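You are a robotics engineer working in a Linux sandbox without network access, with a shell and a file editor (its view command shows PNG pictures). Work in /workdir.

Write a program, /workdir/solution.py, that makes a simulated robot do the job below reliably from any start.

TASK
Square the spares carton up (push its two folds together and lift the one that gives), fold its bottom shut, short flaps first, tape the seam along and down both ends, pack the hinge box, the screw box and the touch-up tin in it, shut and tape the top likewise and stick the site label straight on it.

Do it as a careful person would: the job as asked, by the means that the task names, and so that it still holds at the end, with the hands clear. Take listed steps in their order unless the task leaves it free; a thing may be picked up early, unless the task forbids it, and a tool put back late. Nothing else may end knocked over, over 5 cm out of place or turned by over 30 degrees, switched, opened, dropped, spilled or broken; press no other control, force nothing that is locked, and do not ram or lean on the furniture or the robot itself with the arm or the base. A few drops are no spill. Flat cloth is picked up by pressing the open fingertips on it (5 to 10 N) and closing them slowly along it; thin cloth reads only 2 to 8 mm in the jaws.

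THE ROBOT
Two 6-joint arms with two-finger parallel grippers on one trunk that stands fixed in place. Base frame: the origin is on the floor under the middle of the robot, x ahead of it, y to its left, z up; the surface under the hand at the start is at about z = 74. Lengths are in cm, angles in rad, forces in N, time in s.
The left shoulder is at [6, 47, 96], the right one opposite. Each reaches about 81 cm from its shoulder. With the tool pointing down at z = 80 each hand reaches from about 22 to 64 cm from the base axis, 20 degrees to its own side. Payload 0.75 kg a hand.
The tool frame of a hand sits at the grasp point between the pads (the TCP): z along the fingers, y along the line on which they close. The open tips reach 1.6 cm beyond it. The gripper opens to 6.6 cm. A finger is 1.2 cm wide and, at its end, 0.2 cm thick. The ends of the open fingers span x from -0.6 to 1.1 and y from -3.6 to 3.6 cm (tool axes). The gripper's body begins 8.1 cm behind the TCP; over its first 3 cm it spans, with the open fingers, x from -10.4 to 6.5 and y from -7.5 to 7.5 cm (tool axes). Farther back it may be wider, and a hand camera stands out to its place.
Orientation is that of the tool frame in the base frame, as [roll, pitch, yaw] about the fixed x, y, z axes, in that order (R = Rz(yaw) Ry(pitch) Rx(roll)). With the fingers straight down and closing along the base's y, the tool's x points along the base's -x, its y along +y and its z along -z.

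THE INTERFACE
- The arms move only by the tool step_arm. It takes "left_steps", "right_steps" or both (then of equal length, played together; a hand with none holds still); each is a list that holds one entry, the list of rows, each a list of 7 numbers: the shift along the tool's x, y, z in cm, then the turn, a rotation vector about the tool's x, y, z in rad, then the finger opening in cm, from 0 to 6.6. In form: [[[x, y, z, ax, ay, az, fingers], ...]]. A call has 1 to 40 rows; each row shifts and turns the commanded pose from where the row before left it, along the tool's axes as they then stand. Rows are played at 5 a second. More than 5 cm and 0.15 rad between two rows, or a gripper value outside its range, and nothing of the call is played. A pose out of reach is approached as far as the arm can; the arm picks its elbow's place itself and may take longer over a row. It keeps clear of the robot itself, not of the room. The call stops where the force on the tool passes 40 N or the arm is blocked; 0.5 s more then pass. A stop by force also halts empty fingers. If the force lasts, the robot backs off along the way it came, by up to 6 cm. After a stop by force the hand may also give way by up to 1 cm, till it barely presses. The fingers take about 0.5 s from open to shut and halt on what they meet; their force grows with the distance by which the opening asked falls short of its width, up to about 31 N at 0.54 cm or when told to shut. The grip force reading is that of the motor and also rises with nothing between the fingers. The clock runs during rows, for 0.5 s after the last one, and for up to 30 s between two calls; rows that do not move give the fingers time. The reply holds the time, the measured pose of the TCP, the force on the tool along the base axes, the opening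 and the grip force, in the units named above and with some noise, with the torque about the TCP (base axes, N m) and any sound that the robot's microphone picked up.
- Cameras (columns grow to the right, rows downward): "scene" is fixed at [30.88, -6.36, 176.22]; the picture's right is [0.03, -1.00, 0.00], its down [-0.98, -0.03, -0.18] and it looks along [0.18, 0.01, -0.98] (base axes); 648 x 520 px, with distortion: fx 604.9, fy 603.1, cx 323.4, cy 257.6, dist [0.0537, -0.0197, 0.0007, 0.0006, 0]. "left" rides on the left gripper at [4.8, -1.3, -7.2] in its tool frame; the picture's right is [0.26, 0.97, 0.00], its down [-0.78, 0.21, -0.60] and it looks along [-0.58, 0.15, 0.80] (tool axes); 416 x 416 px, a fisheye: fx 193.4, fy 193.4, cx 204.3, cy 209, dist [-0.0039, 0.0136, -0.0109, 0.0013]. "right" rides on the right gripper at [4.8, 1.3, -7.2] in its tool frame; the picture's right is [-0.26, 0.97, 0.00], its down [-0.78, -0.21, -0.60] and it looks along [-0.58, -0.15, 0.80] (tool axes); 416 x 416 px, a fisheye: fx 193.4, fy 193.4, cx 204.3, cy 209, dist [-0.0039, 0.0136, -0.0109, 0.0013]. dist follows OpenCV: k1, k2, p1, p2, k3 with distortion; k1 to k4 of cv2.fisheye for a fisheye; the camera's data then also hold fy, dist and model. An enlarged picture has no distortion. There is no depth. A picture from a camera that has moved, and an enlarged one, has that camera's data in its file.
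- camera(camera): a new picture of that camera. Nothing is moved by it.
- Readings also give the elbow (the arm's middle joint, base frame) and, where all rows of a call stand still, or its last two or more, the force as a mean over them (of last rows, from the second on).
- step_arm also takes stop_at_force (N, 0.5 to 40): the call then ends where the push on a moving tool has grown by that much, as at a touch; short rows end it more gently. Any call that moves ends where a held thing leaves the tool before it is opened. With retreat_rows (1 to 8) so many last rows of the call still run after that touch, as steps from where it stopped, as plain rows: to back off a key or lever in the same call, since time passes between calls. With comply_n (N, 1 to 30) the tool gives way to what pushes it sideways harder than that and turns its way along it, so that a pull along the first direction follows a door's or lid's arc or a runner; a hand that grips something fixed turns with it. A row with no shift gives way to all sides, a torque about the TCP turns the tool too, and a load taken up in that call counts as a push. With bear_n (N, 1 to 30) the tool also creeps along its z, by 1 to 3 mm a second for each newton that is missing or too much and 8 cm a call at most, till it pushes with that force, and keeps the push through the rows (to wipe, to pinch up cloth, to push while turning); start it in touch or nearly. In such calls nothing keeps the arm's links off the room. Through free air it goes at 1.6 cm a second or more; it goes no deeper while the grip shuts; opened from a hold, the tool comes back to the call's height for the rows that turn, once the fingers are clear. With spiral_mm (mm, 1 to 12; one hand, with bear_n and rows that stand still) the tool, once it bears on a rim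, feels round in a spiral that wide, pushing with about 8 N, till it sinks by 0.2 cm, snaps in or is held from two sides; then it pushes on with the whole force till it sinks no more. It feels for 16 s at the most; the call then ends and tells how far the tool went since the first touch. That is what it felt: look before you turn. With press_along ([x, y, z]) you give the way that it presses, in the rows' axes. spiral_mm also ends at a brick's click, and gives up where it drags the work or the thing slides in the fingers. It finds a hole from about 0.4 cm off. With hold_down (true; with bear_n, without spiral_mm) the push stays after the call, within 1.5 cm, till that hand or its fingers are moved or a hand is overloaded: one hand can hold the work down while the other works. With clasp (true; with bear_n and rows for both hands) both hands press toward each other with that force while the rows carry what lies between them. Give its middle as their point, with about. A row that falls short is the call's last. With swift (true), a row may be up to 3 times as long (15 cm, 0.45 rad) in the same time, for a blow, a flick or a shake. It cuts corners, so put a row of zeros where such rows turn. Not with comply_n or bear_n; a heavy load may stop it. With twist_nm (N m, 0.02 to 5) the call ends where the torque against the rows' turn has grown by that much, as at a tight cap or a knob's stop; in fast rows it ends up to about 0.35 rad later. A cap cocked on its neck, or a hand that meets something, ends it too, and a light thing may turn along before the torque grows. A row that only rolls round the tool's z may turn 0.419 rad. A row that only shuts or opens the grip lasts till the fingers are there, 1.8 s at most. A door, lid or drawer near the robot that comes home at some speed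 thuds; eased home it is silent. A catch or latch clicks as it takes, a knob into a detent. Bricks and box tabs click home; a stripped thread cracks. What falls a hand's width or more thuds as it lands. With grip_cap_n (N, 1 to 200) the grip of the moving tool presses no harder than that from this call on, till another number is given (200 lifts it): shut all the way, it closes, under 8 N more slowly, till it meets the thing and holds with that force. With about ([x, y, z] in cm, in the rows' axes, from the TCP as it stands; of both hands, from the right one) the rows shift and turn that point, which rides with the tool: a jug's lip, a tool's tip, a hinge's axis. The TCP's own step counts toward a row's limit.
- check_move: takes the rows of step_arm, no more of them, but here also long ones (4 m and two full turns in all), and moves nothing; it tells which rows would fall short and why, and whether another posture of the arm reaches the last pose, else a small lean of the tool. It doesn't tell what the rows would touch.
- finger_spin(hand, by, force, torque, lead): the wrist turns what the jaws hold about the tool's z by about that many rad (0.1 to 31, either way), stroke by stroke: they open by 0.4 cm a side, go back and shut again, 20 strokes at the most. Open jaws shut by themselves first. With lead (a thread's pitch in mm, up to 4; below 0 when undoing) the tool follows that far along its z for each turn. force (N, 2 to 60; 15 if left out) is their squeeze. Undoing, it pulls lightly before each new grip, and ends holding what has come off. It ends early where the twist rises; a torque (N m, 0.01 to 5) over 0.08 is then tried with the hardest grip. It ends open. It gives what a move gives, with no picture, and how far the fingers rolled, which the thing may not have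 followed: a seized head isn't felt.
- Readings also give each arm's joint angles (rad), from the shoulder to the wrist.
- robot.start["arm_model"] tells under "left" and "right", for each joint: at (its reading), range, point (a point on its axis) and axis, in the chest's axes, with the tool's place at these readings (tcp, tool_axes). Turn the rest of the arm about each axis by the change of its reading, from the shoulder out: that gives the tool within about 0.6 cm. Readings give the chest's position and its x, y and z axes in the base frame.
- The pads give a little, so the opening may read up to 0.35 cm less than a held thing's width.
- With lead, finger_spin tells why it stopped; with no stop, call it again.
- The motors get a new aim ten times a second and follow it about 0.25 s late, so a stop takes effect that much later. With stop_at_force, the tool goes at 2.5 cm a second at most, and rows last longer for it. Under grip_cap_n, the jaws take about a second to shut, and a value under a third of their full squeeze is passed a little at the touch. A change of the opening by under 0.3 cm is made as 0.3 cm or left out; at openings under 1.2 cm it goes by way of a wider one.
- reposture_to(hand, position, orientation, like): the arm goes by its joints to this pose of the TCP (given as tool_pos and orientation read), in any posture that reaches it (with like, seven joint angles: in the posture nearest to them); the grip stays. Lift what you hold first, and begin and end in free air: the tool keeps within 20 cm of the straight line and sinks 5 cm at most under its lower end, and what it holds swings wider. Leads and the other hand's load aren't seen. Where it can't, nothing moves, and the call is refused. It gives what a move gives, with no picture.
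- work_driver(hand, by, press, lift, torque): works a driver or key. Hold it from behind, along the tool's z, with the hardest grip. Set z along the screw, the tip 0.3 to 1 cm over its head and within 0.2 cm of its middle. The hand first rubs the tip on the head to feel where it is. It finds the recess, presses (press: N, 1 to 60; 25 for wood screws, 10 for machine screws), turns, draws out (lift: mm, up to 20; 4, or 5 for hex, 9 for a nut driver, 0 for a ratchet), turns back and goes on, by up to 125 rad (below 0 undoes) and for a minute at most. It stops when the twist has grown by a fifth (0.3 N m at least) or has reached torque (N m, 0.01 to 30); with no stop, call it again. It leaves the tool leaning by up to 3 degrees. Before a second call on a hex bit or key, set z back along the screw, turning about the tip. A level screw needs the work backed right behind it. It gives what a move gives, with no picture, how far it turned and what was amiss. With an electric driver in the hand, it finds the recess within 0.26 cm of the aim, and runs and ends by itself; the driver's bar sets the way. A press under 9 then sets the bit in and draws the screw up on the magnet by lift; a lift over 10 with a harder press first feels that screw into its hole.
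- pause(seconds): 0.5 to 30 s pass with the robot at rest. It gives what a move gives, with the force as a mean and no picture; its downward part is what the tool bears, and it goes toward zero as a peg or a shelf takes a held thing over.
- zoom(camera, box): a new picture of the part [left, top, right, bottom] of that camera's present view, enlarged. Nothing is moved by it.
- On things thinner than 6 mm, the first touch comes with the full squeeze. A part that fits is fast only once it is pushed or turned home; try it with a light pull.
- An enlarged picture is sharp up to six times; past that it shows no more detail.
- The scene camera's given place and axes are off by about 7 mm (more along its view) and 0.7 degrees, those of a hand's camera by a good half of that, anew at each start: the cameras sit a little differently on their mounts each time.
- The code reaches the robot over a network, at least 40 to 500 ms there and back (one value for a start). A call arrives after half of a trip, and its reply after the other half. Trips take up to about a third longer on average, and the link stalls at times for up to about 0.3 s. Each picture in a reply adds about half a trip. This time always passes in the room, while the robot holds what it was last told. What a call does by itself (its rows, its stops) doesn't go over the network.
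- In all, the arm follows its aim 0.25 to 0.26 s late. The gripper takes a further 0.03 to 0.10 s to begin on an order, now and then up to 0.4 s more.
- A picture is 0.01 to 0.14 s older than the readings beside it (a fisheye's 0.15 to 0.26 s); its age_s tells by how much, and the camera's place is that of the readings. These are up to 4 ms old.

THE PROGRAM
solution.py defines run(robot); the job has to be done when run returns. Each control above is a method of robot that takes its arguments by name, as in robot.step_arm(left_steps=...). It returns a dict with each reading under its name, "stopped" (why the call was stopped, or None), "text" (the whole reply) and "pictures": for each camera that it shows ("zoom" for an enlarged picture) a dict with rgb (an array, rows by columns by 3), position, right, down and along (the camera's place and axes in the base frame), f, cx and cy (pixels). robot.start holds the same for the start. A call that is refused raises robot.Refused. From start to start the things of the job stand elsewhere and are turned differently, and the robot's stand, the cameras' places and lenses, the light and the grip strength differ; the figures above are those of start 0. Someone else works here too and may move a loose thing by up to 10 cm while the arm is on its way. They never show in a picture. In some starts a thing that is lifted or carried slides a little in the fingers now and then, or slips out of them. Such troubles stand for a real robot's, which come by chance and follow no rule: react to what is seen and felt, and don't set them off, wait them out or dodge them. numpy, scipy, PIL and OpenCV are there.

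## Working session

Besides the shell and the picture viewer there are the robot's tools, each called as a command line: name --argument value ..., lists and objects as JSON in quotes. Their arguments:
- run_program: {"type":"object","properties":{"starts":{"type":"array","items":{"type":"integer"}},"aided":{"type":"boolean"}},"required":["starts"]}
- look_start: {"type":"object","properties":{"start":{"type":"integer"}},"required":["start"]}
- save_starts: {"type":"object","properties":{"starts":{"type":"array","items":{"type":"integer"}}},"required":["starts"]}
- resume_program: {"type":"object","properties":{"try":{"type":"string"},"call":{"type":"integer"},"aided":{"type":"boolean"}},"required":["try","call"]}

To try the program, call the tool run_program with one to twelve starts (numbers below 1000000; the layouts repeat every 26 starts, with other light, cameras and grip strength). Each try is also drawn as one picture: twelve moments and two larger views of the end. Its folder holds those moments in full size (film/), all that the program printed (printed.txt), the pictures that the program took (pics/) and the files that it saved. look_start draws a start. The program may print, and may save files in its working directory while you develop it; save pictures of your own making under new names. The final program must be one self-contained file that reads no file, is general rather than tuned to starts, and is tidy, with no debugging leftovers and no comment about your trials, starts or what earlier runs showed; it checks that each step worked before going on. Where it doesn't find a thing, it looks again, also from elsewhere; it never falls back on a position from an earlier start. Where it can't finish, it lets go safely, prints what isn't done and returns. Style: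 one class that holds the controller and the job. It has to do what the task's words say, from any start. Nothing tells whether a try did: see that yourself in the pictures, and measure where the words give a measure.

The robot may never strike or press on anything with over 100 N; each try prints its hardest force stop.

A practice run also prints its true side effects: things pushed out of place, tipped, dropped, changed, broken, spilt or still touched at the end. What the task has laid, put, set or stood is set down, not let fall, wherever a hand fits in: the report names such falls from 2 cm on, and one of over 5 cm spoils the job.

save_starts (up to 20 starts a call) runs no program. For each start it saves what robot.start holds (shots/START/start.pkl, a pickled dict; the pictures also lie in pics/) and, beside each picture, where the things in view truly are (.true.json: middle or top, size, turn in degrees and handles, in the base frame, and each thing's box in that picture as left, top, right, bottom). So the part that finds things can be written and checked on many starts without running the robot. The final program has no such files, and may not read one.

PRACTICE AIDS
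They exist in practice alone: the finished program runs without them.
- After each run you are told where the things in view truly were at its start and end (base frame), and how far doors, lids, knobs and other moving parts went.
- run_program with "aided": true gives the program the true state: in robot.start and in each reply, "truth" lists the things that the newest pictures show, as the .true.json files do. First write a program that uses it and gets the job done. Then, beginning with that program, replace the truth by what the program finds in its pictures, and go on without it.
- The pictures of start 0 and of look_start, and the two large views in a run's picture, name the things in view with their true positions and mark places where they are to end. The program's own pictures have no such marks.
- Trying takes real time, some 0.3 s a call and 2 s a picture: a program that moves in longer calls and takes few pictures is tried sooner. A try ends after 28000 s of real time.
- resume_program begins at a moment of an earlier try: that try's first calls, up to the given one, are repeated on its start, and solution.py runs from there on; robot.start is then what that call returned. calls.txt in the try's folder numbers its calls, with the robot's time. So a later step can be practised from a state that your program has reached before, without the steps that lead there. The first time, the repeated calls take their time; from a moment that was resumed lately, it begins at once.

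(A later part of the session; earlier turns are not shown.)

```bash
cd /workdir/src; cat 25_scripts.py
```

```text
# ---------------------------------------------------------------- the moves
#
# A script is a list of steps. A step holds the arguments of Packer.move. With 'free' its hand finds its own way
# to the pose; 'passes' gives points that the work passes through, give or take its 'sway', 'rests' those on which it comes to stand.
# 'settle' names hands that are then in free air, 'feel' those on the table, 'holding' those with card in their jaws;
# 'rolls' is the way in which the gun lays tape, 'load' what the hand carries from this step on.

REMARKS = ('passes', 'sway', 'rests', 'holding', 'rolls', 'settle', 'feel', 'load')
BLADE = np.array([0, -3.3, 1.6])  # the end of a pad of the open hand
ROLLER = np.array([14.1, -5.2, 3.1])
GUN_BALLS = np.array([(3.65, 0.9, 2.9, 6), (10.5, -2.5, 2.9, 2.9), (14.1, -5.2, 1.5, 1.4), (14.1, -5.2, 4.7, 1.4), (-13.5, -1.75, 2.8, 1.9)])
LABEL_LOAD = dict(NO_LOAD, balls=np.array([(x, -0.27 * z, z, 1.8) for z in (5, 10) for x in (-2.5, 2.5, 2 + z / 2)]))
LABEL_START = np.array([4.1, -4.2, 0])  # over which point of the lid the label's near edge hangs at first
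ROLLS = (72, -72, 62, -62, 50, -50)  # how far the gun may be rolled before it is lifted
TWISTS = (0, 5, -5, 10, -10, 15, -15)  # and how far it may be turned on the table
DRAGS = [({'left': (left, 9.5, 0.9), 'right': (right, -17, 1.3)}, lean) for lean in (15, 28, 40) for right in (6, -2) for left in (-11, -6, 0)]
NEAR_GUN = ('plate', 'carton', 'leaflet')
DEEPEST = {'inverted': 135, 'upright': 127}  # how far the short flaps can be bent in
RESTING = {state: 0.56 * (angle - 9.5) for state, angle in DEEPEST.items()}  # and where they spring back to
TAILS = {'inverted': 5.2, 'upright': 4.0}  # how far down the near end the tape gun's roller goes
NEAR = {'inverted': 14, 'upright': 24}  # the gun's usual slope there
TAPING = {'heel': (0, -4, -8, -12), 'near': range(3, 34, 3),
          'far': sorted(itertools.product(range(115, 166, 5), (0, 4, 8)), key=lambda style: 2 * style[1] - style[0])}
PLACES = {'hinge box': (-6.7, -17), 'screw box': (6.7, 17), 'tin': (0, 0)}  # where along the seam each is packed, and the hand's roll there
DRIFT = {'inverted': np.array([0.3, -1, 3.5]), 'upright': np.zeros(3)}  # how the carton gives way while its long flaps are folded
PITCH = 26  # the lean at which the hand's cameras fit between the long flaps
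FLAP_OF = {'left': 0, 'right': 1}  # the short flap next to each hand while the seam runs across


def both(make, *values):
    """The poses of both hands for each of the values."""
    return {hand: [make(hand, value) for value in values] for hand in HANDS}


def unloaded(*hands):
    return {hand: np.zeros(3) for hand in hands}


def opened(width, hands=HANDS):
    return {hand: width for hand in hands}


def pinching(frame, along, out, lean, side=1):
    """The hand with a flap between its pads, leaning along the crease."""
    return frame @ pose([along, 0, out], axes(-Z * cos(lean) - X * sin(lean), side * X))


def nudging(rim, i, angle, along=0, lean=45, swing=0, out=6.3):
    """The hand with its fingertips on the outside of a flap; as that turns, they roll from one corner on to the other."""
    R = wall(rim, i)[:3, :3] @ Rz(swing) @ axes(Y * sin(lean) - Z * cos(lean), -Y)
    corner = 0.6 * np.clip((angle + lean - 90) / 20, -1, 1)
    return tip_at(app(flap(rim, i, angle), [along + corner * sin(swing), -0.2, out - corner * cos(swing)]), R, (corner, 0, 1.6))


def at_fold(spot, hand, across, up, lean, corner=-0.6):
    """The hand beside the lying carton, leaning away from it, with a corner of its fingertips at this place."""
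    inward = -SIDE[hand] * Y
    return placed(spot) @ tip_at([-1.5, across, up], axes(inward * sin(lean) - Z * cos(lean), inward), (corner, 0, 1.6))


def leaning(hand, point, lean):
    """The hand with its fingertips on a point, leaning towards its shoulder."""
    away = unit((point - shoulder(hand)) * [1, 1, 0])
    return tip_at(point, axes(away * sin(lean) - Z * cos(lean), -away), (0.6, 0, 1.6))


def flat_points(spot):
    return hull(lying([*spot[:3], 2]), 8.6, -18.8, 2)


def dragging(start, end, places, lean=15):
    """Presses on these places of the flat carton and draws it along; it takes both hands to turn it. Leaning, the left one reaches farther."""
    def point(hand, spot):
        return app(placed(spot), places[hand])

    def pressing(hand, spot, up=0):
        return leaning(hand, point(hand, spot) + up * Z, lean if hand == 'left' else 10)
    way = np.linspace(start, end, 4)
    pull = {hand: 3 * np.tanh((point(hand, end) - point(hand, start)) / 6) for hand in places}
    return [*({hand: pressing(hand, start, 5), 'jaws': {hand: 0}, 'free': True} for hand in places),
            dict({hand: [pressing(hand, start)] * 2 for hand in places}, push=dict.fromkeys(places, [0 * Z, -12 * Z]), speed=6),
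            dict({hand: [pressing(hand, spot) for spot in way[1:]] for hand in places}, push={hand: pull[hand] - 12 * Z for hand in places}, speed=6,
                 passes=np.vstack([flat_points(spot) for spot in way[1:]]), rests=np.array([point(hand, spot) - 4 * X for hand in places for spot in way])),
            dict({hand: [pressing(hand, end, up) for up in (0, 5)] for hand in places}, push=unloaded(*places))]


def blade(spot, across, up, lean=18):
    """The right hand with the end of one pad at this place by the lying carton's right fold; its other finger is over the carton."""
    return placed(spot) @ tip_at([-1.5, across, up], axes(Y * sin(lean) - Z * cos(lean), -X), BLADE)


def arc(spot, angle, radius=16.8):
    """That pad at the right fold, as the wall under it stands at this angle. On a steep wall it lies outside, and the other finger on top."""
    steep = ramp(angle, 45, 78)
    _, across, up = Rx(-angle) @ [0, steep * np.interp(angle, (78, 135), (0.35, 1.05)) - radius, -0.4 * steep]
    return blade(spot, across - 12, up + 0.4, np.interp(angle, (10, 45, 78), (18, 20, 8.7)))


def swinging(spot, angles, forces=(5,), brace=(0, 0), **more):
    """Swings the right fold through these angles, bearing along its wall with these forces; the left hand pushes against that and down."""
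    R = Rz(spot[2])
    pushes = [R @ Rx(-angle) @ (0, force, 2.5) for angle, force in zip(angles, itertools.cycle(forces))]
    return dict(right=[arc(spot, angle) for angle in angles], push={'right': pushes, 'left': -R @ (0, *brace)}, speed=6) | more


def squeezing(spot, height):
    """Feels for the table and pushes the flat carton's folds together, each at the height of its crease; that of the right one is given."""
    def hands(hand, up):
        return at_fold(spot, hand, 13.6, up, 20) if hand == 'left' else blade(spot, -30.7, up)
    across = Rz(spot[2])[:, 1]
    return [dict(left=hands('left', 6), jaws={'left': 4}, free=True), dict(right=hands('right', 6), jaws={'right': 6.6}, free=True),
            dict(both(hands, 1), speed=8, settle=HANDS),
            dict(both(hands, 0), push=dict.fromkeys(HANDS, -12 * Z), speed=3, wait=1, feel=HANDS),
            dict(right=blade(spot, -29.8, height + 0.9), push=unloaded('right'), speed=4),
            dict(right=blade(spot, -29.6, height + 0.2), speed=3, settle=['right']),
            dict(right=[blade(spot, -29.5, height), blade(spot, -28.5, height)], speed=2, steady=True, passes=flat_points(spot)),
            dict(push={'left': -12 * Z - 9 * across, 'right': 16 * across}, wait=1)]


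def levering(spot):
    """Lifts the right fold while it is still pushed."""
    return [swinging(spot, (9, 16, 25, 35), (15, 12, 8, 5), (7, 12), speed=3)]


def lowering(spot):
    """Lays the lifted fold down again."""
    return [swinging(spot, (24, 13, 4), brace=(3, 8)),
            dict(push=unloaded(*HANDS)),
            dict(left=[at_fold(spot, 'left', 14.5, up, 20) for up in (1, 7)], right=[blade(spot, -31, up) for up in (2, 7)])]


def propping(spot):
    """Takes hold of a carton that has sunk back halfway."""
    return [dict(left=at_fold(spot, 'left', 14.5, 6, 20), jaws={'left': 4}, free=True), dict(right=arc(spot, spot[3], 21), jaws={'right': 6.6}, free=True),
            dict(left=at_fold(spot, 'left', 13.4, 0, 20), right=arc(spot, spot[3], 18), speed=5, settle=['right']),
            swinging(spot, [spot[3] - 1.5], (9,), (6, 8), speed=3)]


def beside(spot, aside):
    return np.r_[app(placed(spot), -aside * Y)[:2], spot[2:]]


def raising(start, aside):
    """Swings the right fold up and far beyond square, as the card springs back; to have room for that, the carton is pushed aside meanwhile."""
    spot = beside(start, aside)
    return [swinging(start, [max(45, start[3])], brace=(5, 0), left=at_fold(start, 'left', 13.4, 0.1, 20)),
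            swinging(spot, [56], brace=(7, 0), left=at_fold(spot, 'left', 13.1, 0, 40)),
            swinging(spot, (66, 78, 90), (5, 6, 10), (3, 8)),
            swinging(spot, [90], [10]),
            dict(left=[at_fold(spot, 'left', 15, 1, 40), at_fold(spot, 'left', 30, 19, 30)]),
            swinging(spot, (100, 110, 120, 128, 136), (10, 8, 6, 5, 4), passes=hull(lying([*spot[:3], 135]), 8.6, -18.8, 135)),
            swinging(spot, (126, 115, 104, 92, 82), [3]),
            dict(right=[arc(spot, 80, 17.5), arc(spot, 74, 24)], push=unloaded('right'), speed=8)]


def shoving(start, end):
    """Pushes the lying carton across with the spread fingers of one hand."""
    hand = 'right' if end[1] > start[1] else 'left'

    def against(spot, away=0):
        return at_fold(spot, hand, -14.3 - away, 7.5, 50, 0.6) if hand == 'right' else at_fold(spot, hand, 11.7 + away, 3, 40, 0.6)
    return [{hand: against(start, 3), 'jaws': {hand: 6}, 'free': True}, {hand: [against(start), against(end), against(end, 3)], 'speed': 7}]


def standing_up(spot, turn, end):
    """Pinches the short bottom flaps of the lying carton and stands it on its top flaps; turn is where it turns (x, y, lift)."""
    def hands(hand, rim, angle, out=6, lean=38):
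        return pinching(flap(rim, FLAP_OF[hand], angle, 93), 2.5 * SIDE[hand], out, -lean * SIDE[hand], SIDE[hand])

    def first(hand, away):
        place = app(flap(lying(spot), FLAP_OF[hand], 0, spot[3]), [2.5 * SIDE[hand], 0, 6])
        return back(pose(place, hands(hand, square, 0)[:3, :3]), away) @ pose(R=Ry(2.5 * away))

    def turned(angle):
        x, y, yaw = np.array([turn[0], turn[1], end[2] - 90]) + max(0, 1 - angle / 45) * (middle - [turn[0], turn[1], end[2] - 90])
        height = TABLE + 2 + 13.7 * sin(angle) + 8.9 * cos(angle) + turn[2] * sin(angle)
        return pose([x, y, height], Rz(yaw) @ Ry(angle)) @ pose(-5.1 * X, np.column_stack([Y, -Z, -X]))

    middle = np.r_[app(lying(spot), -5.1 * Z)[:2], spot[2]]
    square, down = lying([*middle, 90]), placed(end, RIM['inverted'] + 0.1)
    way = [turned(angle) for angle in range(10, 90, 10)] + [blend(turned(90), shifted(down, 1.2 * Z), t) for t in np.linspace(0, 1, 4)]
    swept = np.vstack([hull(rim, 8.6, -18.8, corner) for rim in way for corner in (77, 90)])
    return [dict(left=first('left', 6), jaws={'left': 3.5}, free=True), dict(right=first('right', 6), jaws={'right': 3.5}, free=True),
            dict(both(first, 0), speed=6),
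            dict(jaws=opened(0), wait=3, grip_cap_n=200, holding=HANDS),
            dict(both(lambda hand, rim: hands(hand, rim, -10), turned(0)), speed=5),
            dict(both(lambda hand, rim: hands(hand, rim, -20), *way), speed=10, passes=swept, sway=np.linspace(0, 6, len(swept)).clip(max=2)),
            dict(both(lambda hand, angle: hands(hand, down, angle), -20, -5), speed=4, rests=footprint(end)),
            dict(jaws=opened(4), wait=3),
            dict(both(lambda hand, out: hands(hand, down, -5, out, 22), 11.5))]


def gripping(spot):
    """What the hands have to do to stand the carton up from this spot, wherever it is to be turned."""
    steps = standing_up(np.r_[spot[:3], 76], (37, spot[1] / 2, 0), (38, spot[1] / 2, 90))
    return [*steps[:5], {hand: steps[5][hand][:4] for hand in HANDS}]


def squaring(spot, aside):
    """All that is done to the carton where it lies, and a centimetre's play for the left hand, which works at full stretch."""
    aside = max(0, aside)
    return [dict(left=at_fold(spot, 'left', 12.6, -0.5, 20), free=True), *squeezing(spot, 1), *levering(spot),
            *raising(np.r_[spot, 35], aside), *shoving(beside(spot, aside + 0.01), spot), *gripping(spot)]


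def creasing(state, spot):
    """Bends both short flaps in so far that they stay nearly shut; it takes the pads' grip to keep the tube from shearing."""
    def hands(hand, angle):
        side, pitch = SIDE[hand], np.interp(angle, (70, 115), (0, 19))
        R = wall(rim, FLAP_OF[hand], spot[3])[:3, :3] @ Rx(np.interp(angle, (0, 90), (12, 20)))
        return tip_at(app(flap(rim, FLAP_OF[hand], angle, spot[3]), [-0.074 * side * pitch, -0.2, 6.8]),
                      R @ axes(-side * X * sin(pitch) - Z * cos(pitch), side * X), (0, 2 * side, 1.6))

    def bending(angles):
        return {hand: [flap(rim, FLAP_OF[hand], angle)[:3, 1] * np.interp(angle, (first, 20, 135), (0, 3, 8)) for angle in angles] for hand in HANDS}
    rim, first = placed(spot, RIM[state]), min(5, *np.r_[spot, 0, 0][4:6]) - 13
    down, up = np.linspace(first, DEEPEST[state], 11), np.linspace(DEEPEST[state] - 15, 50, 5)
    return [dict(left=back(hands('left', first), 6), jaws={'left': 4}, free=True), dict(right=back(hands('right', first), 6), jaws={'right': 4}, free=True),
            dict(both(hands, *down), push=bending(down), speed=10),
            dict(both(hands, *up), push=bending([70, 20, first]), speed=10),
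            dict(both(lambda hand, away: back(hands(hand, 50), away), 7))]


def carrying(state, start, end, splay=0):
    """Moves the carton by its upright long flaps, which are first bent outward by the splay."""
    def hands(hand, spot, up=0.0, away=0, angle=0):
        return back(pinching(flap(placed(spot, RIM[state] + up), 2 + (hand == 'left'), angle), 4, 6.5, 35 if hand == 'left' else 10), away)
    way, bottom = np.linspace(start[:3], end[:3], 5), TABLE - RIM[state]
    return [dict(left=hands('left', start, 0, 6), jaws={'left': 4}, free=True), dict(right=hands('right', start, 0, 6), jaws={'right': 4}, free=True),
            dict(both(hands, start), speed=8),
            dict(jaws=opened(0), wait=3, grip_cap_n=200, holding=HANDS),
            dict(both(lambda hand, angle: hands(hand, start, angle=angle), -splay, 0), speed=8),
            dict(both(lambda hand, spot: hands(hand, spot, 1.2), *way), speed=10,
                 passes=np.vstack([hull(placed(spot, RIM[state]), 8.6, bottom) for spot in way[1:]])),
            dict(both(lambda hand, spot: hands(hand, spot, 0.1), end), speed=4, rests=footprint(end)),
            dict(jaws=opened(3.5), wait=3),
            dict(both(lambda hand, away: hands(hand, end, 0, away), 6))]


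def tucking(rim, rest):
    """The right hand's spread fingers hold both short flaps down while the left hand folds the left long flap over them."""
    def pinch(angle):
< truncated lines 244-261 >
..., wait=3),
            dict(left=back(pinch(40), 6))]


def closing(rim, lean=45, swing=15):
    """Folds both long flaps down and leaves the left hand's spread fingers holding them; lean and swing are the right hand's."""
    def left(*angles):
        return [nudging(rim, 3, angle, 0, 38, 35, 5.9) for angle in angles]

    def right(*angles):
        return [nudging(rim, 2, angle, 1, lean, swing) for angle in angles]

    def backing(away):
        return shifted(nudging(rim, 2, 0, 1, lean, swing, -1.8), away * across)

    def straddle(angle):
        return tip_at(app(flap(rim, 3, angle), [5, -0.3, 6.3]) + 2.45 * across, rim[:3, :3] @ axes(-X - Z, -Z), (0.6, 0, 1.6))
    across = rim[:3, 1]
    return [dict(left=left(-5)[0], jaws={'left': 0}, free=True), dict(right=backing(3), jaws={'right': 0}, free=True),
            dict(left=left(15, 30, 45, 60, 75, 90), right=[backing(1), backing(0)], speed=6),
            dict(push={'left': -22 * Z}),
            dict(right=[backing(1.5), *right(-12, 3)], speed=8),
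            dict(right=right(20, 35, 50, 65, 80, 90), speed=6,
                 push={'right': [-a * across - b * Z for a, b in ((6, 2), (6, 4), (5, 6), (3, 8), (1, 9), (0, 18))],
                       'left': [a * across - 22 * Z for a in (3, 3, 3, 2, 0, 0)]}),
            dict(left=left(75, 60, 35, 15), push=unloaded('left'), speed=8),
            dict(left=[shifted(left(15)[0], 4 * Z), shifted(straddle(30), 6 * Z), straddle(30)], jaws={'left': 4.6}),
            dict(left=[straddle(angle) for angle in (50, 65, 80, 90)], speed=6,
                 push={'left': [a * across - b * Z for a, b in ((1, 1), (2, 4), (1, 8), (0, 12))]}),
            dict(right=back(right(90)[0], 8), push={'right': 0 * Z, 'left': -26 * Z})]


def taping(state, spot, grip, far=(141, 0), near=27, heel=0, prised=0, aside=0):
    """Rolls the gun up the far end, along the seam and down the near end, and tips its blade into the tape; the left hand keeps the carton still.

    Far (with a swing that brings the wrist nearer) and near are the gun's slopes at the ends, heel is its tilt on the lid. Unless it lies
    well back at the ends, the push prises the jaws open; prised is how far that has turned it in them.
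    """
    def roller(along, up, slope, tilt=0):
        R = Rz(np.interp(along, (-11, -5), (-far[1], 0))) @ Rx(tilt) @ axes(Y, -X * cos(slope) - Z * sin(slope))
        return rim @ tip_at([along, aside, up], R, ROLLER) @ grip

    def far_end(along, depth, less=0):
        roll_on_table = 118 + 5 * (RIM[state] - TABLE - depth)
        return roller(along, 0.29 * prised - depth, min(far[0], roll_on_table) - less)

    def lid(along, up, slope):
        return roller(along, up, slope, heel * ramp(along, -11, -3)) @ pose(R=Rz(prised))

    def near_end(along, depth):
        slope = max(-10, near - 3.2 * (TAILS[state] - depth))
        return roller(along, -depth, slope, np.clip(1.3 * (slope - 15), 0, 16))

    def lifted(*poses):
        return dict(right=poses, push=unloaded('right'), speed=6)

    def pressed(force, way, poses):
        return [dict(right=T, push={'right': rim[:3, :3] @ force}, speed=5, rolls=rim[:3, :3] @ way) for T in poses]

    def seam(first, last):
        return pressed(-8 * Z, X, [lid(min(along + 0.8, 1.15 * along + 1.8, 11.6), 1.3, 79 - along) for along in range(first, last + 1, 2)])
    rim, tail = placed(spot, RIM[state]), TAILS[state]
    hold = nudging(rim, 3, 90, 3, 43, 25, 3.1)
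    return [dict(right=far_end(-16, 5, 12), free=True, load=gun_load(grip)),
            dict(lifted(far_end(-14.4, 4.7, 3)), settle=['right']),
            *pressed(7 * X, Z, [far_end(-13.6, depth) for depth in (4.5, 2.2, 0.4)]),
            lifted(far_end(-13.9, 0.4, 2), far_end(-14, -2.2, 14), lid(-12.4, 2.5, 105), lid(-11.2, 2.4, 90)),
            *seam(-11, -3),
            dict(push=unloaded('left')),
            dict(left=back(hold, 5), jaws={'left': 0}, free=True), dict(left=hold, speed=8),
            dict(push={'left': -19 * Z}),
            *seam(-1, 11),
            dict(lifted(lid(11.8, 1.9, 67), roller(14.4, 2, 35), near_end(14.6, 1.1)), push={'right': 0 * Z, 'left': -24 * Z}),
            *pressed(-7 * X, -Z, [near_end(13.6, depth) for depth in np.linspace(1.3, tail, 3)]),
            dict(right=[near_end(13.6, tail), roller(13.6, -tail, 62)], push={'right': -2 * rim[:3, 0]}, speed=8),
            lifted(roller(18, -3, 58), roller(19, 9, 62)),
            dict(push=unloaded('left')), dict(left=back(hold, 5))]


def retracing(before, step, gain):
    """Rolls over the last stretch of the tape again, so much harder and a little farther."""
    T, force = step['right'], step['push']['right']
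    start = before['right'] if 'rolls' in before else T
    return [dict(push=unloaded('right')),
            dict(right=[shifted(start, -0.5 * unit(force)), start, shifted(T, 0.5 * step['rolls'])], push={'right': np.outer((0, gain, gain), force)}, speed=5)]


def gun_grip(turn=0):
    """The hand on the gun's handle, close to the roll, in the gun's frame."""
    return pose(HANDLE, Rz(turn) @ Rx(180))


def tipped(spot, roll, up=0):
    """The gun rolled on to its edge and drawn within reach. Lifted flat, it would swing nose down between the pads."""
    way = (shoulder('right') - placed(spot)[:3, 3]) * [1, 1, 0]
    step = abs(sin(roll)) * (6.1 * Z + max(0, norm(way) - 44) * unit(way)) + up * Z
    return shifted(placed(spot) @ pose((HANDLE - Rx(roll) @ HANDLE) * Y, Rx(roll)), step)


def fetching(spot, turn, roll):
    """The right hand takes the gun, rolls it on to its edge and lifts it."""
    grip = gun_grip(turn)
    return [dict(right=tipped(spot, 0, 10) @ grip, jaws={'right': 5.5}, free=True), dict(right=tipped(spot, 0, 6) @ grip, speed=8, settle=['right']),
            dict(right=tipped(spot, 0) @ grip, speed=8, stop_at_force=18),
            dict(jaws={'right': 0}, wait=3, grip_cap_n=200),
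            dict(right=[tipped(spot, share * roll) @ grip for share in (0.25, 0.5, 0.75, 1)] + [tipped(spot, roll, 8) @ grip], speed=8, load=gun_load(grip))]


def returning(spot, grip, roll):
    """Lays the gun down where it was."""
    up = max(0, HANDLE[2] - grip[2, 3])
    return [dict(right=tipped(spot, roll, 8) @ grip, free=True),
            dict(right=[tipped(spot, share * roll, up + 0.3) @ grip for share in (1, 0.75, 0.5, 0.25, 0)], speed=8),
            dict(right=tipped(spot, 0, up) @ grip, load=NO_LOAD),
            dict(jaws={'right': 3.8}, wait=3),
            dict(right=tipped(spot, 0, 10) @ grip)]


def gun_load(grip):
    held = inv(grip)
    return {'balls': carried(held, GUN_BALLS), 'point': app(held, ROLLER), 'weight': 3.5, 'middle': app(held, [2, 0, 2.9]), 'dip': 0.4}


def taking(name, spot, hold, draw, tilt):
    """The left hand takes one of the goods with this hold and lifts it, after drawing it aside. Tilted, it reaches farther."""
    T = placed(spot, TABLE + abs(tilt) / 30) @ hold @ pose(tilt / 64 * Y, Rx(tilt))
    box = np.array(list(itertools.product(np.linspace(-0.5, 0.5, 5), (-0.5, 0.5), (0.5, 1)))) * GOODS[name]
    return [dict(left=shifted(T, 9 * Z), jaws={'left': 6.6}, free=True), dict(left=shifted(T, 4.5 * Z), speed=8, settle=['left']),
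            dict(left=T, speed=8, stop_at_force=18),
            dict(jaws={'left': 0}, wait=6, grip_cap_n=15),
            dict(left=[shifted(T, draw + 0.6 * Z), shifted(T, draw + 8 * Z)], speed=10, passes=app(placed(spot), box) + draw + 2 * Z)]


def goods_hold(along, turn, pitch):
    return pose(R=Rz(turn)) @ pose([along, 0, 2.4], axes(X * sin(pitch) - Z * cos(pitch), -X))


def goods_load(name, hold):
    length, width, height = GOODS[name]
    balls = np.array([(x, 0, height / 2, 0.58 * width) for x in np.linspace(width - length, length - width, 3) / 2])
    return dict(NO_LOAD, balls=carried(inv(hold), balls), weight=1.5)


def setting_down(way, width):
    """The left hand lowers what it holds through these poses, lets go and goes back the same way."""
    return [dict(left=way[0], free=True), dict(left=way[1:-1], speed=10), dict(left=way[-1], speed=4),
            dict(left=way[-1], jaws={'left': width + 1.1}, wait=3, load=NO_LOAD),
            dict(left=[back(way[-1], 3), *way[-3::-1]], speed=10)]


def parking(name, spot, hold):
    return setting_down([placed(spot, TABLE + up) @ hold for up in (8, 5, 2, 0.15)], GOODS[name][1])


def packing(name, spot, height=2.4):
    """Lowers one of the goods, held at this height over its bottom, between the upright flaps."""
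    def hand(share, up):
        along, roll = np.multiply(PLACES[name], share)
        place = [along, np.interp(up, (2, 6, 12, 20), (-2.2, -2.5, -2.7, -1.6)), up + height * cos(roll) + GOODS[name][1] / 2 * abs(sin(roll))]
        return placed(spot, TABLE + 1) @ pose(place, Ry(-roll) @ Rz(-90) @ axes(X * sin(PITCH) - Z * cos(PITCH), -X))
    return setting_down([hand(0, 20), hand(0.3, 12), hand(0.9, 6), hand(1, 2), hand(1, 0)], GOODS[name][1])


def drawing(state, start, end):
    """The right hand presses on the lid of the taped carton and draws it along; bottom up, that works only along the seam."""
    def hand(spot, up):
        return placed(spot, RIM[state]) @ tip_at([0, -1.5, up], axes(-Z * cos(12) - Y * sin(12), Y), (0.6, 0, 1.6))
    return [dict(right=hand(start, 4), jaws={'right': 6.6}, free=True),
            dict(right=[hand(start, 0)] * 2, push={'right': [0 * Z, (-18 if state == 'upright' else -8) * Z]}, speed=6),
            dict(right=hand(end, 0), speed=5, passes=hull(placed(end), RIM[state] - TABLE, 0), rests=footprint(end) - 2 * X),
            dict(right=[hand(end, up) for up in (0, 5)], push=unloaded('right'))]


def label_grip(turn=-15):
    """The left hand on the end of the label, turned by so much, in a frame at that end with x away from the label."""
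    return pose(R=Rz(180) @ Ry(20 / cos(turn))) @ tip_at(1.6 * X, Rz(turn) @ axes(X, Y))


def peeling(spot, grip):
    """The left hand takes the label by the end that overhangs its feeder and draws it off."""
    def hand(away, up, short=0):
        return back(placed(spot, LABEL_HEIGHT) @ pose([-6.05 - away, 0, 0.55 + up], Rz(180)) @ grip, short)
    return [dict(left=hand(0, 0, 7), jaws={'left': 2.6}, free=True), dict(left=hand(0, 0, 2), speed=5, settle=['left']), dict(left=hand(0, 0), speed=4),
            dict(jaws={'left': 0}, wait=3, grip_cap_n=200),
            dict(left=[hand(2, 0.3), hand(5, 0.8), hand(9, 2), hand(12, 5)], speed=6),
            dict(left=hand(12, 14), speed=8, load=LABEL_LOAD)]


def clasping(hand, pivot, roll, slope, away=0.0, twist=0):
    """The hand against a long wall of the shut carton, which is rolled about the line between the hands."""
    inward = SIDE[hand] * Y
    R = Ry(twist) @ axes(inward * cos(slope) - Z * sin(slope), Z)
    return pivot @ pose(R=Ry(roll)) @ tip_at(-inward * (8.9 + away + 0.6 * abs(sin(slope))), R)


def sliding(start, end, roll=0, slope=32):
    """Turns the shut, inverted carton and slides it across, lightly clasped between both hands; roll and slope are the right one's."""
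    def hands(hand, spot, away=0, up=0):
        pivot = placed(spot, RIM['inverted'] - 6 + up) @ pose(X)
        return clasping(hand, pivot, *((np.clip(180 - spot[2], 0, 25), 42) if hand == 'left' else (roll, slope)), away)
    way = np.linspace(start[:3], end[:3], 3)
    return [dict(left=hands('left', start, 3), jaws={'left': 5.5}, free=True), dict(right=hands('right', start, 3), jaws={'right': 5.5}, free=True),
            dict(both(hands, start), speed=5),
            dict(push={hand: 6 * SIDE[hand] * Rz(start[2])[:, 1] for hand in HANDS}),
            dict(both(lambda hand, spot: hands(hand, spot, up=0.6), *way), speed=5, passes=hull(placed(end), 18.8, 0), rests=footprint(end)),
            dict(both(hands, end), push=unloaded(*HANDS)),
            dict(both(lambda hand, away: hands(hand, end, away), 3))]


def flipping(start, end):
    """Clasps the inverted carton by its long walls, at its centre of mass, and turns it over in the air.

    The hands are crossed, so that all four fingertips bear and the carton cannot swing between two of them.
    """
    def hands(hand, frame, roll=0, away=0):
        twist = -45 * SIDE[hand]
        return clasping(hand, frame, roll, 8 * cos(roll + twist), away, twist)
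    pivot, high, rolls = placed(start, RIM['inverted'] - 6.5), placed(end, 94), range(0, 181, 15)
    swept = [hull(high @ pose(R=Ry(roll)) @ pose(6.5 * Z), 0, -18.8) for roll in rolls[::2]]
    return [dict(left=hands('left', pivot, 0, 2.5), jaws={'left': 5.5}, free=True), dict(right=hands('right', pivot, 0, 2.5), jaws={'right': 5.5}, free=True),
            dict(both(hands, pivot), speed=5),
            dict(push={hand: 11 * SIDE[hand] * pivot[:3, 1] for hand in HANDS}),
            dict(both(hands, shifted(pivot, 3.3 * Z)), speed=8),
            dict(both(lambda hand, roll: hands(hand, high, roll), *rolls), speed=10, passes=np.vstack(swept)),
            dict(both(lambda hand, height: hands(hand, placed(end, height), 180), 84, 80.7), speed=6,
                 rests=footprint(end), passes=hull(placed(end), 19, 0)),
            dict(push=unloaded(*HANDS)),
            dict(both(lambda hand, away: hands(hand, placed(end, 82), 180, away), 3), speed=6)]


def on_label(rim, along, across, up=0.0):
    """The right hand with its fingertips on the label."""
    return rim @ tip_at([along, LABEL_START[1] + across, up], axes(-Z * cos(33) - Y * sin(33), Y), (0.6, 0, 1.6))


def dabbing(rim, places):
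    """Presses on the label at each of these places and stays on the last; rubbing would drag the carton along."""
    marks = [(*place, *mark) for place in places for mark in ((1.2, 0), (0, 0), (0, 12), (0, 12), (0, 0), (1.2, 0))][:-2]
    return dict(right=[on_label(rim, *mark[:3]) for mark in marks], push={'right': [-mark[3] * Z for mark in marks]}, speed=7)


def labelling(rim, grip):
    """Lays the label on the lid, far end first, and lets go while the right hand holds it down."""
    def lay(along, up):
        return rim @ pose(LABEL_START + [along, 0, up]) @ grip
    return [dict(left=lay(0, 11), free=True), dict(left=lay(0, 7.8), speed=6),
            dict(left=[lay(0, 5.5), lay(1, 3.5), lay(1.6, 1.2)], speed=4),
            dict(right=on_label(rim, -3.8, 0, 5), jaws={'right': 1.7}, free=True), dabbing(rim, [(-3.8, 0), (0, 0)]),
            dict(left=lay(1.6, 1.8), jaws={'left': 1.4}, wait=2, load=NO_LOAD),
            dict(left=lay(5, 1.8), speed=2), dict(left=[lay(7, 3), lay(9, 8)], speed=6),
            dict(right=[on_label(rim, 0, 0, up) for up in (0, 3)], push=unloaded('right'), speed=7)]


def smoothing(rim):
    """Presses the rest of the label down."""
    places = [(3.8, 0), (3.8, 2.5), (0, 2.5), (-3.8, 2.5), (-3.8, -2.5), (0, -2.5), (3.8, -2.5)]
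    return [dict(right=on_label(rim, 0, 0, 3), jaws={'right': 1.7}, free=True), dabbing(rim, places),
            dict(right=[on_label(rim, *places[-1], up) for up in (0, 8)], push=unloaded('right'), speed=8)]
```

```bash
cd /workdir/src; sed -n 238,268p 25_scripts.py
```

```text
            dict(both(lambda hand, away: hands(hand, end, 0, away), 6))]


def tucking(rim, rest):
    """The right hand's spread fingers hold both short flaps down while the left hand folds the left long flap over them."""
    def pinch(angle):
        return pinching(flap(rim, 3, angle), 9.5, 6.3, 65)

    def wedge(up, across=-2, lean=12):
        return rim @ tip_at([0, across, up], axes(-Z * cos(lean) - Y * sin(lean), Y))
    flare = (8.95 - 8.6 * sin(rest)) / math.tan(math.radians(21))
    return [dict(left=back(pinch(0), 6), jaws={'left': 4}, free=True), dict(right=wedge(10, 0), jaws={'right': 3.5}, free=True),
            dict(left=pinch(0), speed=8),
            dict(jaws={'left': 0}, wait=3, grip_cap_n=200, holding=['left']),
            dict(right=[wedge(4), wedge(8.6 * cos(rest) - 0.4 - flare)], speed=8),
            dict(jaws={'right': 6.6}, wait=4),
            dict(right=wedge(-flare - 1.2), speed=3),
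            dict(left=[pinch(angle) for angle in (11, 22, 33)], push={'left': -5 * Z}, speed=5, holding=['left']),
            dict(jaws={'right': 3}, push={'left': -2.5 * Z}, wait=2),
            dict(right=[wedge(-1.5, 0.5, 4), wedge(11, 1.5)], speed=10),
            dict(right=nudging(rim, 2, -25, 1, out=8.4), jaws={'right': 0}, free=True),
            dict(left=[pinch(angle) for angle in (46, 59, 71)], push={'left': -2.5 * Z}, speed=6),
            dict(left=[pinch(angle) for angle in (55, 40)], push=unloaded('left'), speed=6),
            dict(jaws={'left': 3}, wait=3),
            dict(left=back(pinch(40), 6))]


def closing(rim, lean=45, swing=15):
    """Folds both long flaps down and leaves the left hand's spread fingers holding them; lean and swing are the right hand's."""
    def left(*angles):
        return [nudging(rim, 3, angle, 0, 38, 35, 5.9) for angle in angles]
```

```bash
cd /workdir/src; sed -n 1,270p 60_job.py
```

```text
    # ------------------------------------------------------------ making room

    def plan(self):
        """Chooses where on this bench each part of the work is done."""
        def shutting(state, spot):
            rim, later = placed(spot, RIM[state]), placed(spot + DRIFT[state], RIM[state])
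            return [*tucking(rim, RESTING[state]), *closing(later), *taping(state, spot + DRIFT[state], gun_grip(), near=NEAR[state]),
                    dict(rests=footprint(spot), passes=hull(placed(spot), 18, 0)), *(labelling(later, label_grip()) if state == 'upright' else ())]

        def starting(state, spot):
            return creasing(state, np.r_[spot[:3], 90]) + carrying(state, spot, at['shut', state])

        def filling(spot):
            return packing('hinge box', spot)[:3] + packing('screw box', spot)[:3]
        at, feeder = self.stations, self.spots['label'][:2]
        for name, script, usual in (
                (('shut', 'inverted'), lambda spot: shutting('inverted', spot), (38, -11, 148)),
                (('shut', 'upright'), lambda spot: shutting('upright', spot), (40.5, -11.5, 146)),
                ('square', lambda v: squaring(v[:3], v[3]), (44.5, np.clip(self.spots['flat'][1], -14, -6), 0, 1)),
                (('crease', 'inverted'), lambda v: standing_up(np.r_[at['square'][:3], 76], v[3:], v[:3])[4:] + starting('inverted', v),
                 (*np.clip(feeder - (16, 18), (36, -5), (39, -2)), 90, *np.clip(feeder - (21, 22), (33, -12), (38, -2)), 1)),
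                ('flip', lambda spot: sliding(at['shut', 'inverted'], spot) + flipping(spot, spot), (40, -10, 175)),
                (('crease', 'upright'), lambda spot: carrying('upright', at['flip'], spot) + filling(spot) + starting('upright', spot), (40, -2, 90))):
            at[name] = self.arrange(script, usual)
            self.reserve(script(at[name]))
        self.planned['packing'] = block(placed(at['crease', 'upright']), [27, 20, 40])

    def reserve(self, script):
        """Adds what a script sweeps near the table to the zone that is kept free of the goods."""
        balls = np.vstack([self.zone, *self.trace(script)[2]])
        self.zone = balls[balls[:, 2] - balls[:, 3] < TABLE + 7]

    def serves(self, spot, station, script, slack):
        """Whether a script that is planned for a station can be played at this spot with no more than this loss of room."""
        here, there = (self.margins(script(place), FIXED) for place in (spot, station))
        return change(spot, station) < 1 or abs(spot[2] - station[2]) < 8 and np.all(here > np.minimum(there, 1.8) - slack)

    def make_room(self, script=()):
        """Sets aside the goods that lie in the way of the work, this script included, or where the carton would keep the hand from them."""
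        def in_the_way(name):
            return gap(self.zone, self.obstacles[name]) < 1.5 or self.best_hold(name, True, ('plate', 'label', 'packing'))[1] < 0.3
        self.reserve(script)
        for _ in range(6):
            crowding = list(filter(in_the_way, GOODS))
            if not crowding:
                return
            name = max(crowding, key=lambda name: min(1, self.best_hold(name, False)[1]))
            self.park(name, self.pick(name, False))
        raise RuntimeError('the goods are still in the way')

    def free_spot(self, name, hold):
        """A free spot, not far off, for the thing in the left hand."""
        def worth(spot):
            outline = app(placed(spot), ring)
            balls = np.column_stack([outline, np.zeros(len(outline))])
            room = min(outline[:, 0].min() - self.edges[0], self.edges[1] - outline[:, 1].max(),
                       gap(self.zone, bulk(name, spot)) - 1.5, gap(balls, self.planned['packing']) - 8,
                       *(gap(balls, self.obstacles[other]) - 2 for other in ('label', 'carton', *GOODS) if other in self.obstacles))
            return min(room, 2.5) - 0.02 * norm((spot - self.spots[name])[:2])
        ring = np.array(list(itertools.product((-0.5, 0, 0.5), (-0.5, 0.5), [0.5]))) * GOODS[name]
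        spots = [np.array(spot) for spot in itertools.product(np.arange(self.edges[0] + 4, 62, 2), np.arange(self.edges[1] - 4.5, 12, -2), (0, 90))]
        options = [(spot + [0, 0, turn],) for spot in sorted(spots, key=worth, reverse=True)[:15] for turn in (0, 180)]
        return self.choose(lambda spot: parking(name, spot, hold), options, self.obstacles.keys() - {'table'})[0][0]

    def best_hold(self, name, to_pack, names=None):
        """The hold on one of the goods and the way to lift it that keep clear of all else, and the room that they leave."""
        spot, length = self.spots[name], GOODS[name][0]
        away = -2.5 * Rz(self.spots['label'][2])[:, 0]
        turns = sorted(range(0, 360, 30) if name == 'tin' else (0, 180), key=lambda turn: abs(wrap(spot[2] + turn + 20)))
        alongs = [0] if name == 'tin' else np.array((0.7, 0.4, 1) if to_pack else (0, 1, -1)) * 0.35 * (length - 5)
        styles = itertools.product((0, 16, -16), (0 * away, away), alongs, [PITCH] if to_pack else [0, 19, 35], turns)
        options = [(goods_hold(along, turn, pitch), draw, tilt) for tilt, draw, along, pitch, turn in styles]
        return self.choose(functools.partial(taking, name, spot), options, names or self.obstacles.keys() - {'table', name})

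    def pick(self, name, to_pack):
        """Takes one of the goods with the left hand; gives the hand's pose in the thing's frame."""
        def script():
            if not chosen or change(chosen['spot'], self.spots[name]) >= 1.5:
                chosen.update(spot=self.spots[name], style=self.best_hold(name, to_pack)[0])
            return taking(name, self.spots[name], *chosen['style'])
        chosen = {}
        steps = self.approach(name, script, 'left')
        self.play(steps, 1, 4)
        self.check_width(name)
        hold = chosen['style'][0] @ inv(self.aim('left')) @ self.tool('left')
        del self.obstacles[name]
        self.in_hand, self.load['left'] = (name, hold), goods_load(name, hold)
        self.play(steps[4:])
        return hold

    def check_width(self, name):
        if abs(self.width('left') - GOODS[name][1] - 0.05) > 0.6:
            raise RuntimeError(f'the {name} is not in the jaws')

    def put(self, name, script):
        try:
            self.play(script, 0, 3)
            self.check_width(name)
            if (self.tool('left') - self.aim('left'))[2, 3] > 1.3:
                raise RuntimeError(f'the {name} did not come down to its place')
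        except RuntimeError:
            if self.tool('left')[2, 3] < script[0]['left'][2, 3] - 2:
                self.move(left=script[0]['left'], speed=8)
            raise
        self.leave(*self.in_hand)
        self.play(script, 3)

    def leave(self, name, hold):
        """Notes that the thing which the left hand carried now lies under that hand."""
        T, self.in_hand = self.tool('left') @ inv(hold), None
        self.note(name, np.r_[T[:2, 3], math.degrees(math.atan2(T[1, 0], T[0, 0]))])

    def park(self, name, hold):
        self.put(name, parking(name, self.free_spot(name, hold), hold))
        self.find(name, [self.look('left')], 5)

    # ------------------------------------------------------------ making up the carton

    def bring_flat(self):
        """Brings the flat carton to where both hands can square it."""
        def direct(spot):
            return self.best(functools.partial(dragging, spot, station), DRAGS, FIXED)

        def by_way_of(step):
            via = self.spots['flat'] + step
            return dragging(self.spots['flat'], via, {'right': (0, -9, 1.3)}) + direct(via)

        def script():
            spot, steps = self.spots['flat'], direct(self.spots['flat'])
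            if self.margins(steps, ('label', 'gun')).min() > -1.5 or change(spot, station) < 4:
                return steps
            return self.best(by_way_of, [(6 * Rz(heading)[0],) for heading in range(0, 360, 45)], FIXED)[:4]
        station, aside = self.stations['square'][:3], self.stations['square'][3]
        for slack in np.linspace(0.7, 1.6, 7):
            if self.serves(self.locate('flat'), station, lambda spot: squaring(spot, aside), slack):
                return
            self.make_room(script())
            self.play(self.approach('flat', script))
            self.note('flat', station)
            self.withdraw()
        raise RuntimeError('the flat carton does not follow the hands')

    def lever(self):
        """Pushes the folds together and lifts the right one. Pushed too low, it does not give; too high, the pad slips over it."""
        def span():
            return norm(app(self.tool('left'), [0.6, 0, 1.6]) - app(self.tool('right'), BLADE))
        height = 1.0
        for _ in range(8):
            self.bring_flat()
            self.make_room(squaring(self.spots['flat'], self.stations['square'][3]))
            self.play(self.approach('flat', lambda: squeezing(self.spots['flat'], height)))
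            spot, shut = self.spots['flat'], span()
            if shut > 39.5:
                self.play(levering(spot))
                if 37.8 < span() < shut - 0.9:
                    return np.r_[spot, 35]
                self.play(lowering(spot), 0, 1)
            height += 0.11 if span() > 39.5 else -0.14
            self.play(lowering(spot), 1)
            self.withdraw()
        raise RuntimeError('the flat carton does not give')

    def square_up(self):
        def script():
            steps = propping(self.spots['lying'])
            if self.margins(steps, FIXED).min() < -0.8:
                raise RuntimeError('there is no room for the hands by the half open carton')
            return steps
        if self.state == 'lying' and self.spots['lying'][3] < 12:
            self.note('flat', self.spots['lying'][:3])
        if self.state == 'flat':
            spot = self.lever()
        elif self.spots['lying'][3] > 55:
            return
        else:
            self.play(self.approach('lying', script))
            spot = self.spots['lying']
        aside = self.choose(squaring, [(spot[:3], aside) for aside in range(13)], FIXED)[0][1]
        if self.transform(raising(spot, aside), 'lying', np.r_[beside(spot, aside)[:3], 75])[3] < 55:
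            raise RuntimeError('the carton did not stay open')

    def transform(self, script, state, spot):
        """Plays a script that is to leave the carton in another state at this spot, and finds it there."""
        self.spots[state], self.possible = spot, (self.state, state)
        self.play(script)
        self.note(state, spot)
        self.withdraw()
        if self.identify() != state:
            raise RuntimeError(f'the carton is still {self.state}')
        return self.spots[state]

    def review(self, state, spot):
        """Takes the hands away and finds the carton, which should now be in this state at this spot."""
        self.note(state, spot)
        self.withdraw()
        return self.locate(state)

    def inspect(self, along, across):
        """Finds the shut carton with the right hand's camera aimed at this point of its lid."""
        self.travel('right', self.above('right', app(placed(self.spots[self.state], RIM[self.state]), [along, across, 0])), 6.6)
        return self.locate(self.state)

    def stand_up(self):
        def script():
            return standing_up(self.spots['lying'], turn, station)
        home, station = self.stations['square'][:3], self.stations['crease', 'inverted']
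        if self.state == 'lying':
            for slack in (0.5, 0.8, 1.1):
                if abs(self.spots['lying'][1] - home[1]) < 1.5 or self.serves(self.spots['lying'], home, gripping, slack):
                    break
                self.play(self.approach('lying', lambda: shoving(self.spots['lying'], home)))
                self.review('lying', np.r_[home, self.spots['lying'][3]])
            turn = self.arrange(lambda turn: standing_up(self.spots['lying'], turn, station)[4:], station[3:])
            self.transform(self.approach('lying', script), 'inverted', np.r_[station[:3], 90, 0, 0, 0, 0])

    def carry(self, purpose, splay=0):
        """Brings the open carton to its station for this purpose."""
        state, station = self.state, self.stations[purpose, self.state]
        for tolerance in (1, 1.3, 2):
            if change(self.spots[state], station) < tolerance:
                return
            self.play(self.approach(state, lambda: carrying(state, self.spots[state], station, splay)))
            self.review(state, np.r_[station[:3], self.spots[state][3:]])
        raise RuntimeError('the carton does not stay where it is put')

    def fold_shorts(self):
        state = self.state
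        self.carry('crease')
        self.play(self.approach(state, lambda: creasing(state, self.spots[state])))
        spot = self.review(state, np.r_[self.spots[state][:4], [RESTING[state]] * 2, self.spots[state][6:]])
        points = [app(flap(placed(spot, RIM[state]), i, RESTING[state]), [along, 0, 4]) for i in (0, 1) for along in (-3, 0, 3)]
        self.confirm('lit card', points, 'the short flaps did not stay down')

    def fold_longs(self):
        """Folds the long flaps over the short ones; the left hand goes on holding them."""
        state = self.state
        if self.spots[state][7] < 20:
            self.carry('shut')
            self.play(self.approach(state, lambda: tucking(placed(self.spots[state], RIM[state]), RESTING[state])))
            if self.locate(state, np.r_[self.spots[state][:4], 82, 82, 0, 30])[7] < 20:
                raise RuntimeError('the first long flap did not go over the short ones')
        spot = self.spots[state]
        self.note(state, np.r_[spot[:6], 25, 40])
        self.play(self.best(closing, itertools.product([placed(spot, RIM[state])], (45, 37, 30), (15, 0, 25))))
        self.note(state, np.r_[spot[:3], [90] * 5])
        self.find_seam()

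    def find_seam(self):
        state = self.state
        rim = placed(self.inspect(-6, 2), RIM[state])
        for side in (-1, 1):
            self.confirm('lit card', app(rim, [(x, side * y, 0) for x in (-2, 0) for y in (1, 2)]), 'the long flaps are not shut')
        plain, across, turn = max(self.seam(view, rim) for view in self.latest if view['camera'] != 'left')
        if plain > 2:
            self.note(state, self.spots[state] + np.r_[across * rim[:2, 1], turn, [0] * 5])

    def turn_over(self):
        def script(spot):
            return flipping(spot, station)

        def across(spot):
            return self.best(sliding, itertools.product([spot], [station], (0, -12, 12), (32, 42, 22)))

        def along(spot):
            return drawing('inverted', spot, station)
        station = self.stations['flip']
        if self.state == 'inverted':
            for slack, shifting in ((0.8, across), (0.9, along), (1, across), (1.2, along)):
                if self.serves(self.spots['inverted'], station, script, slack):
```

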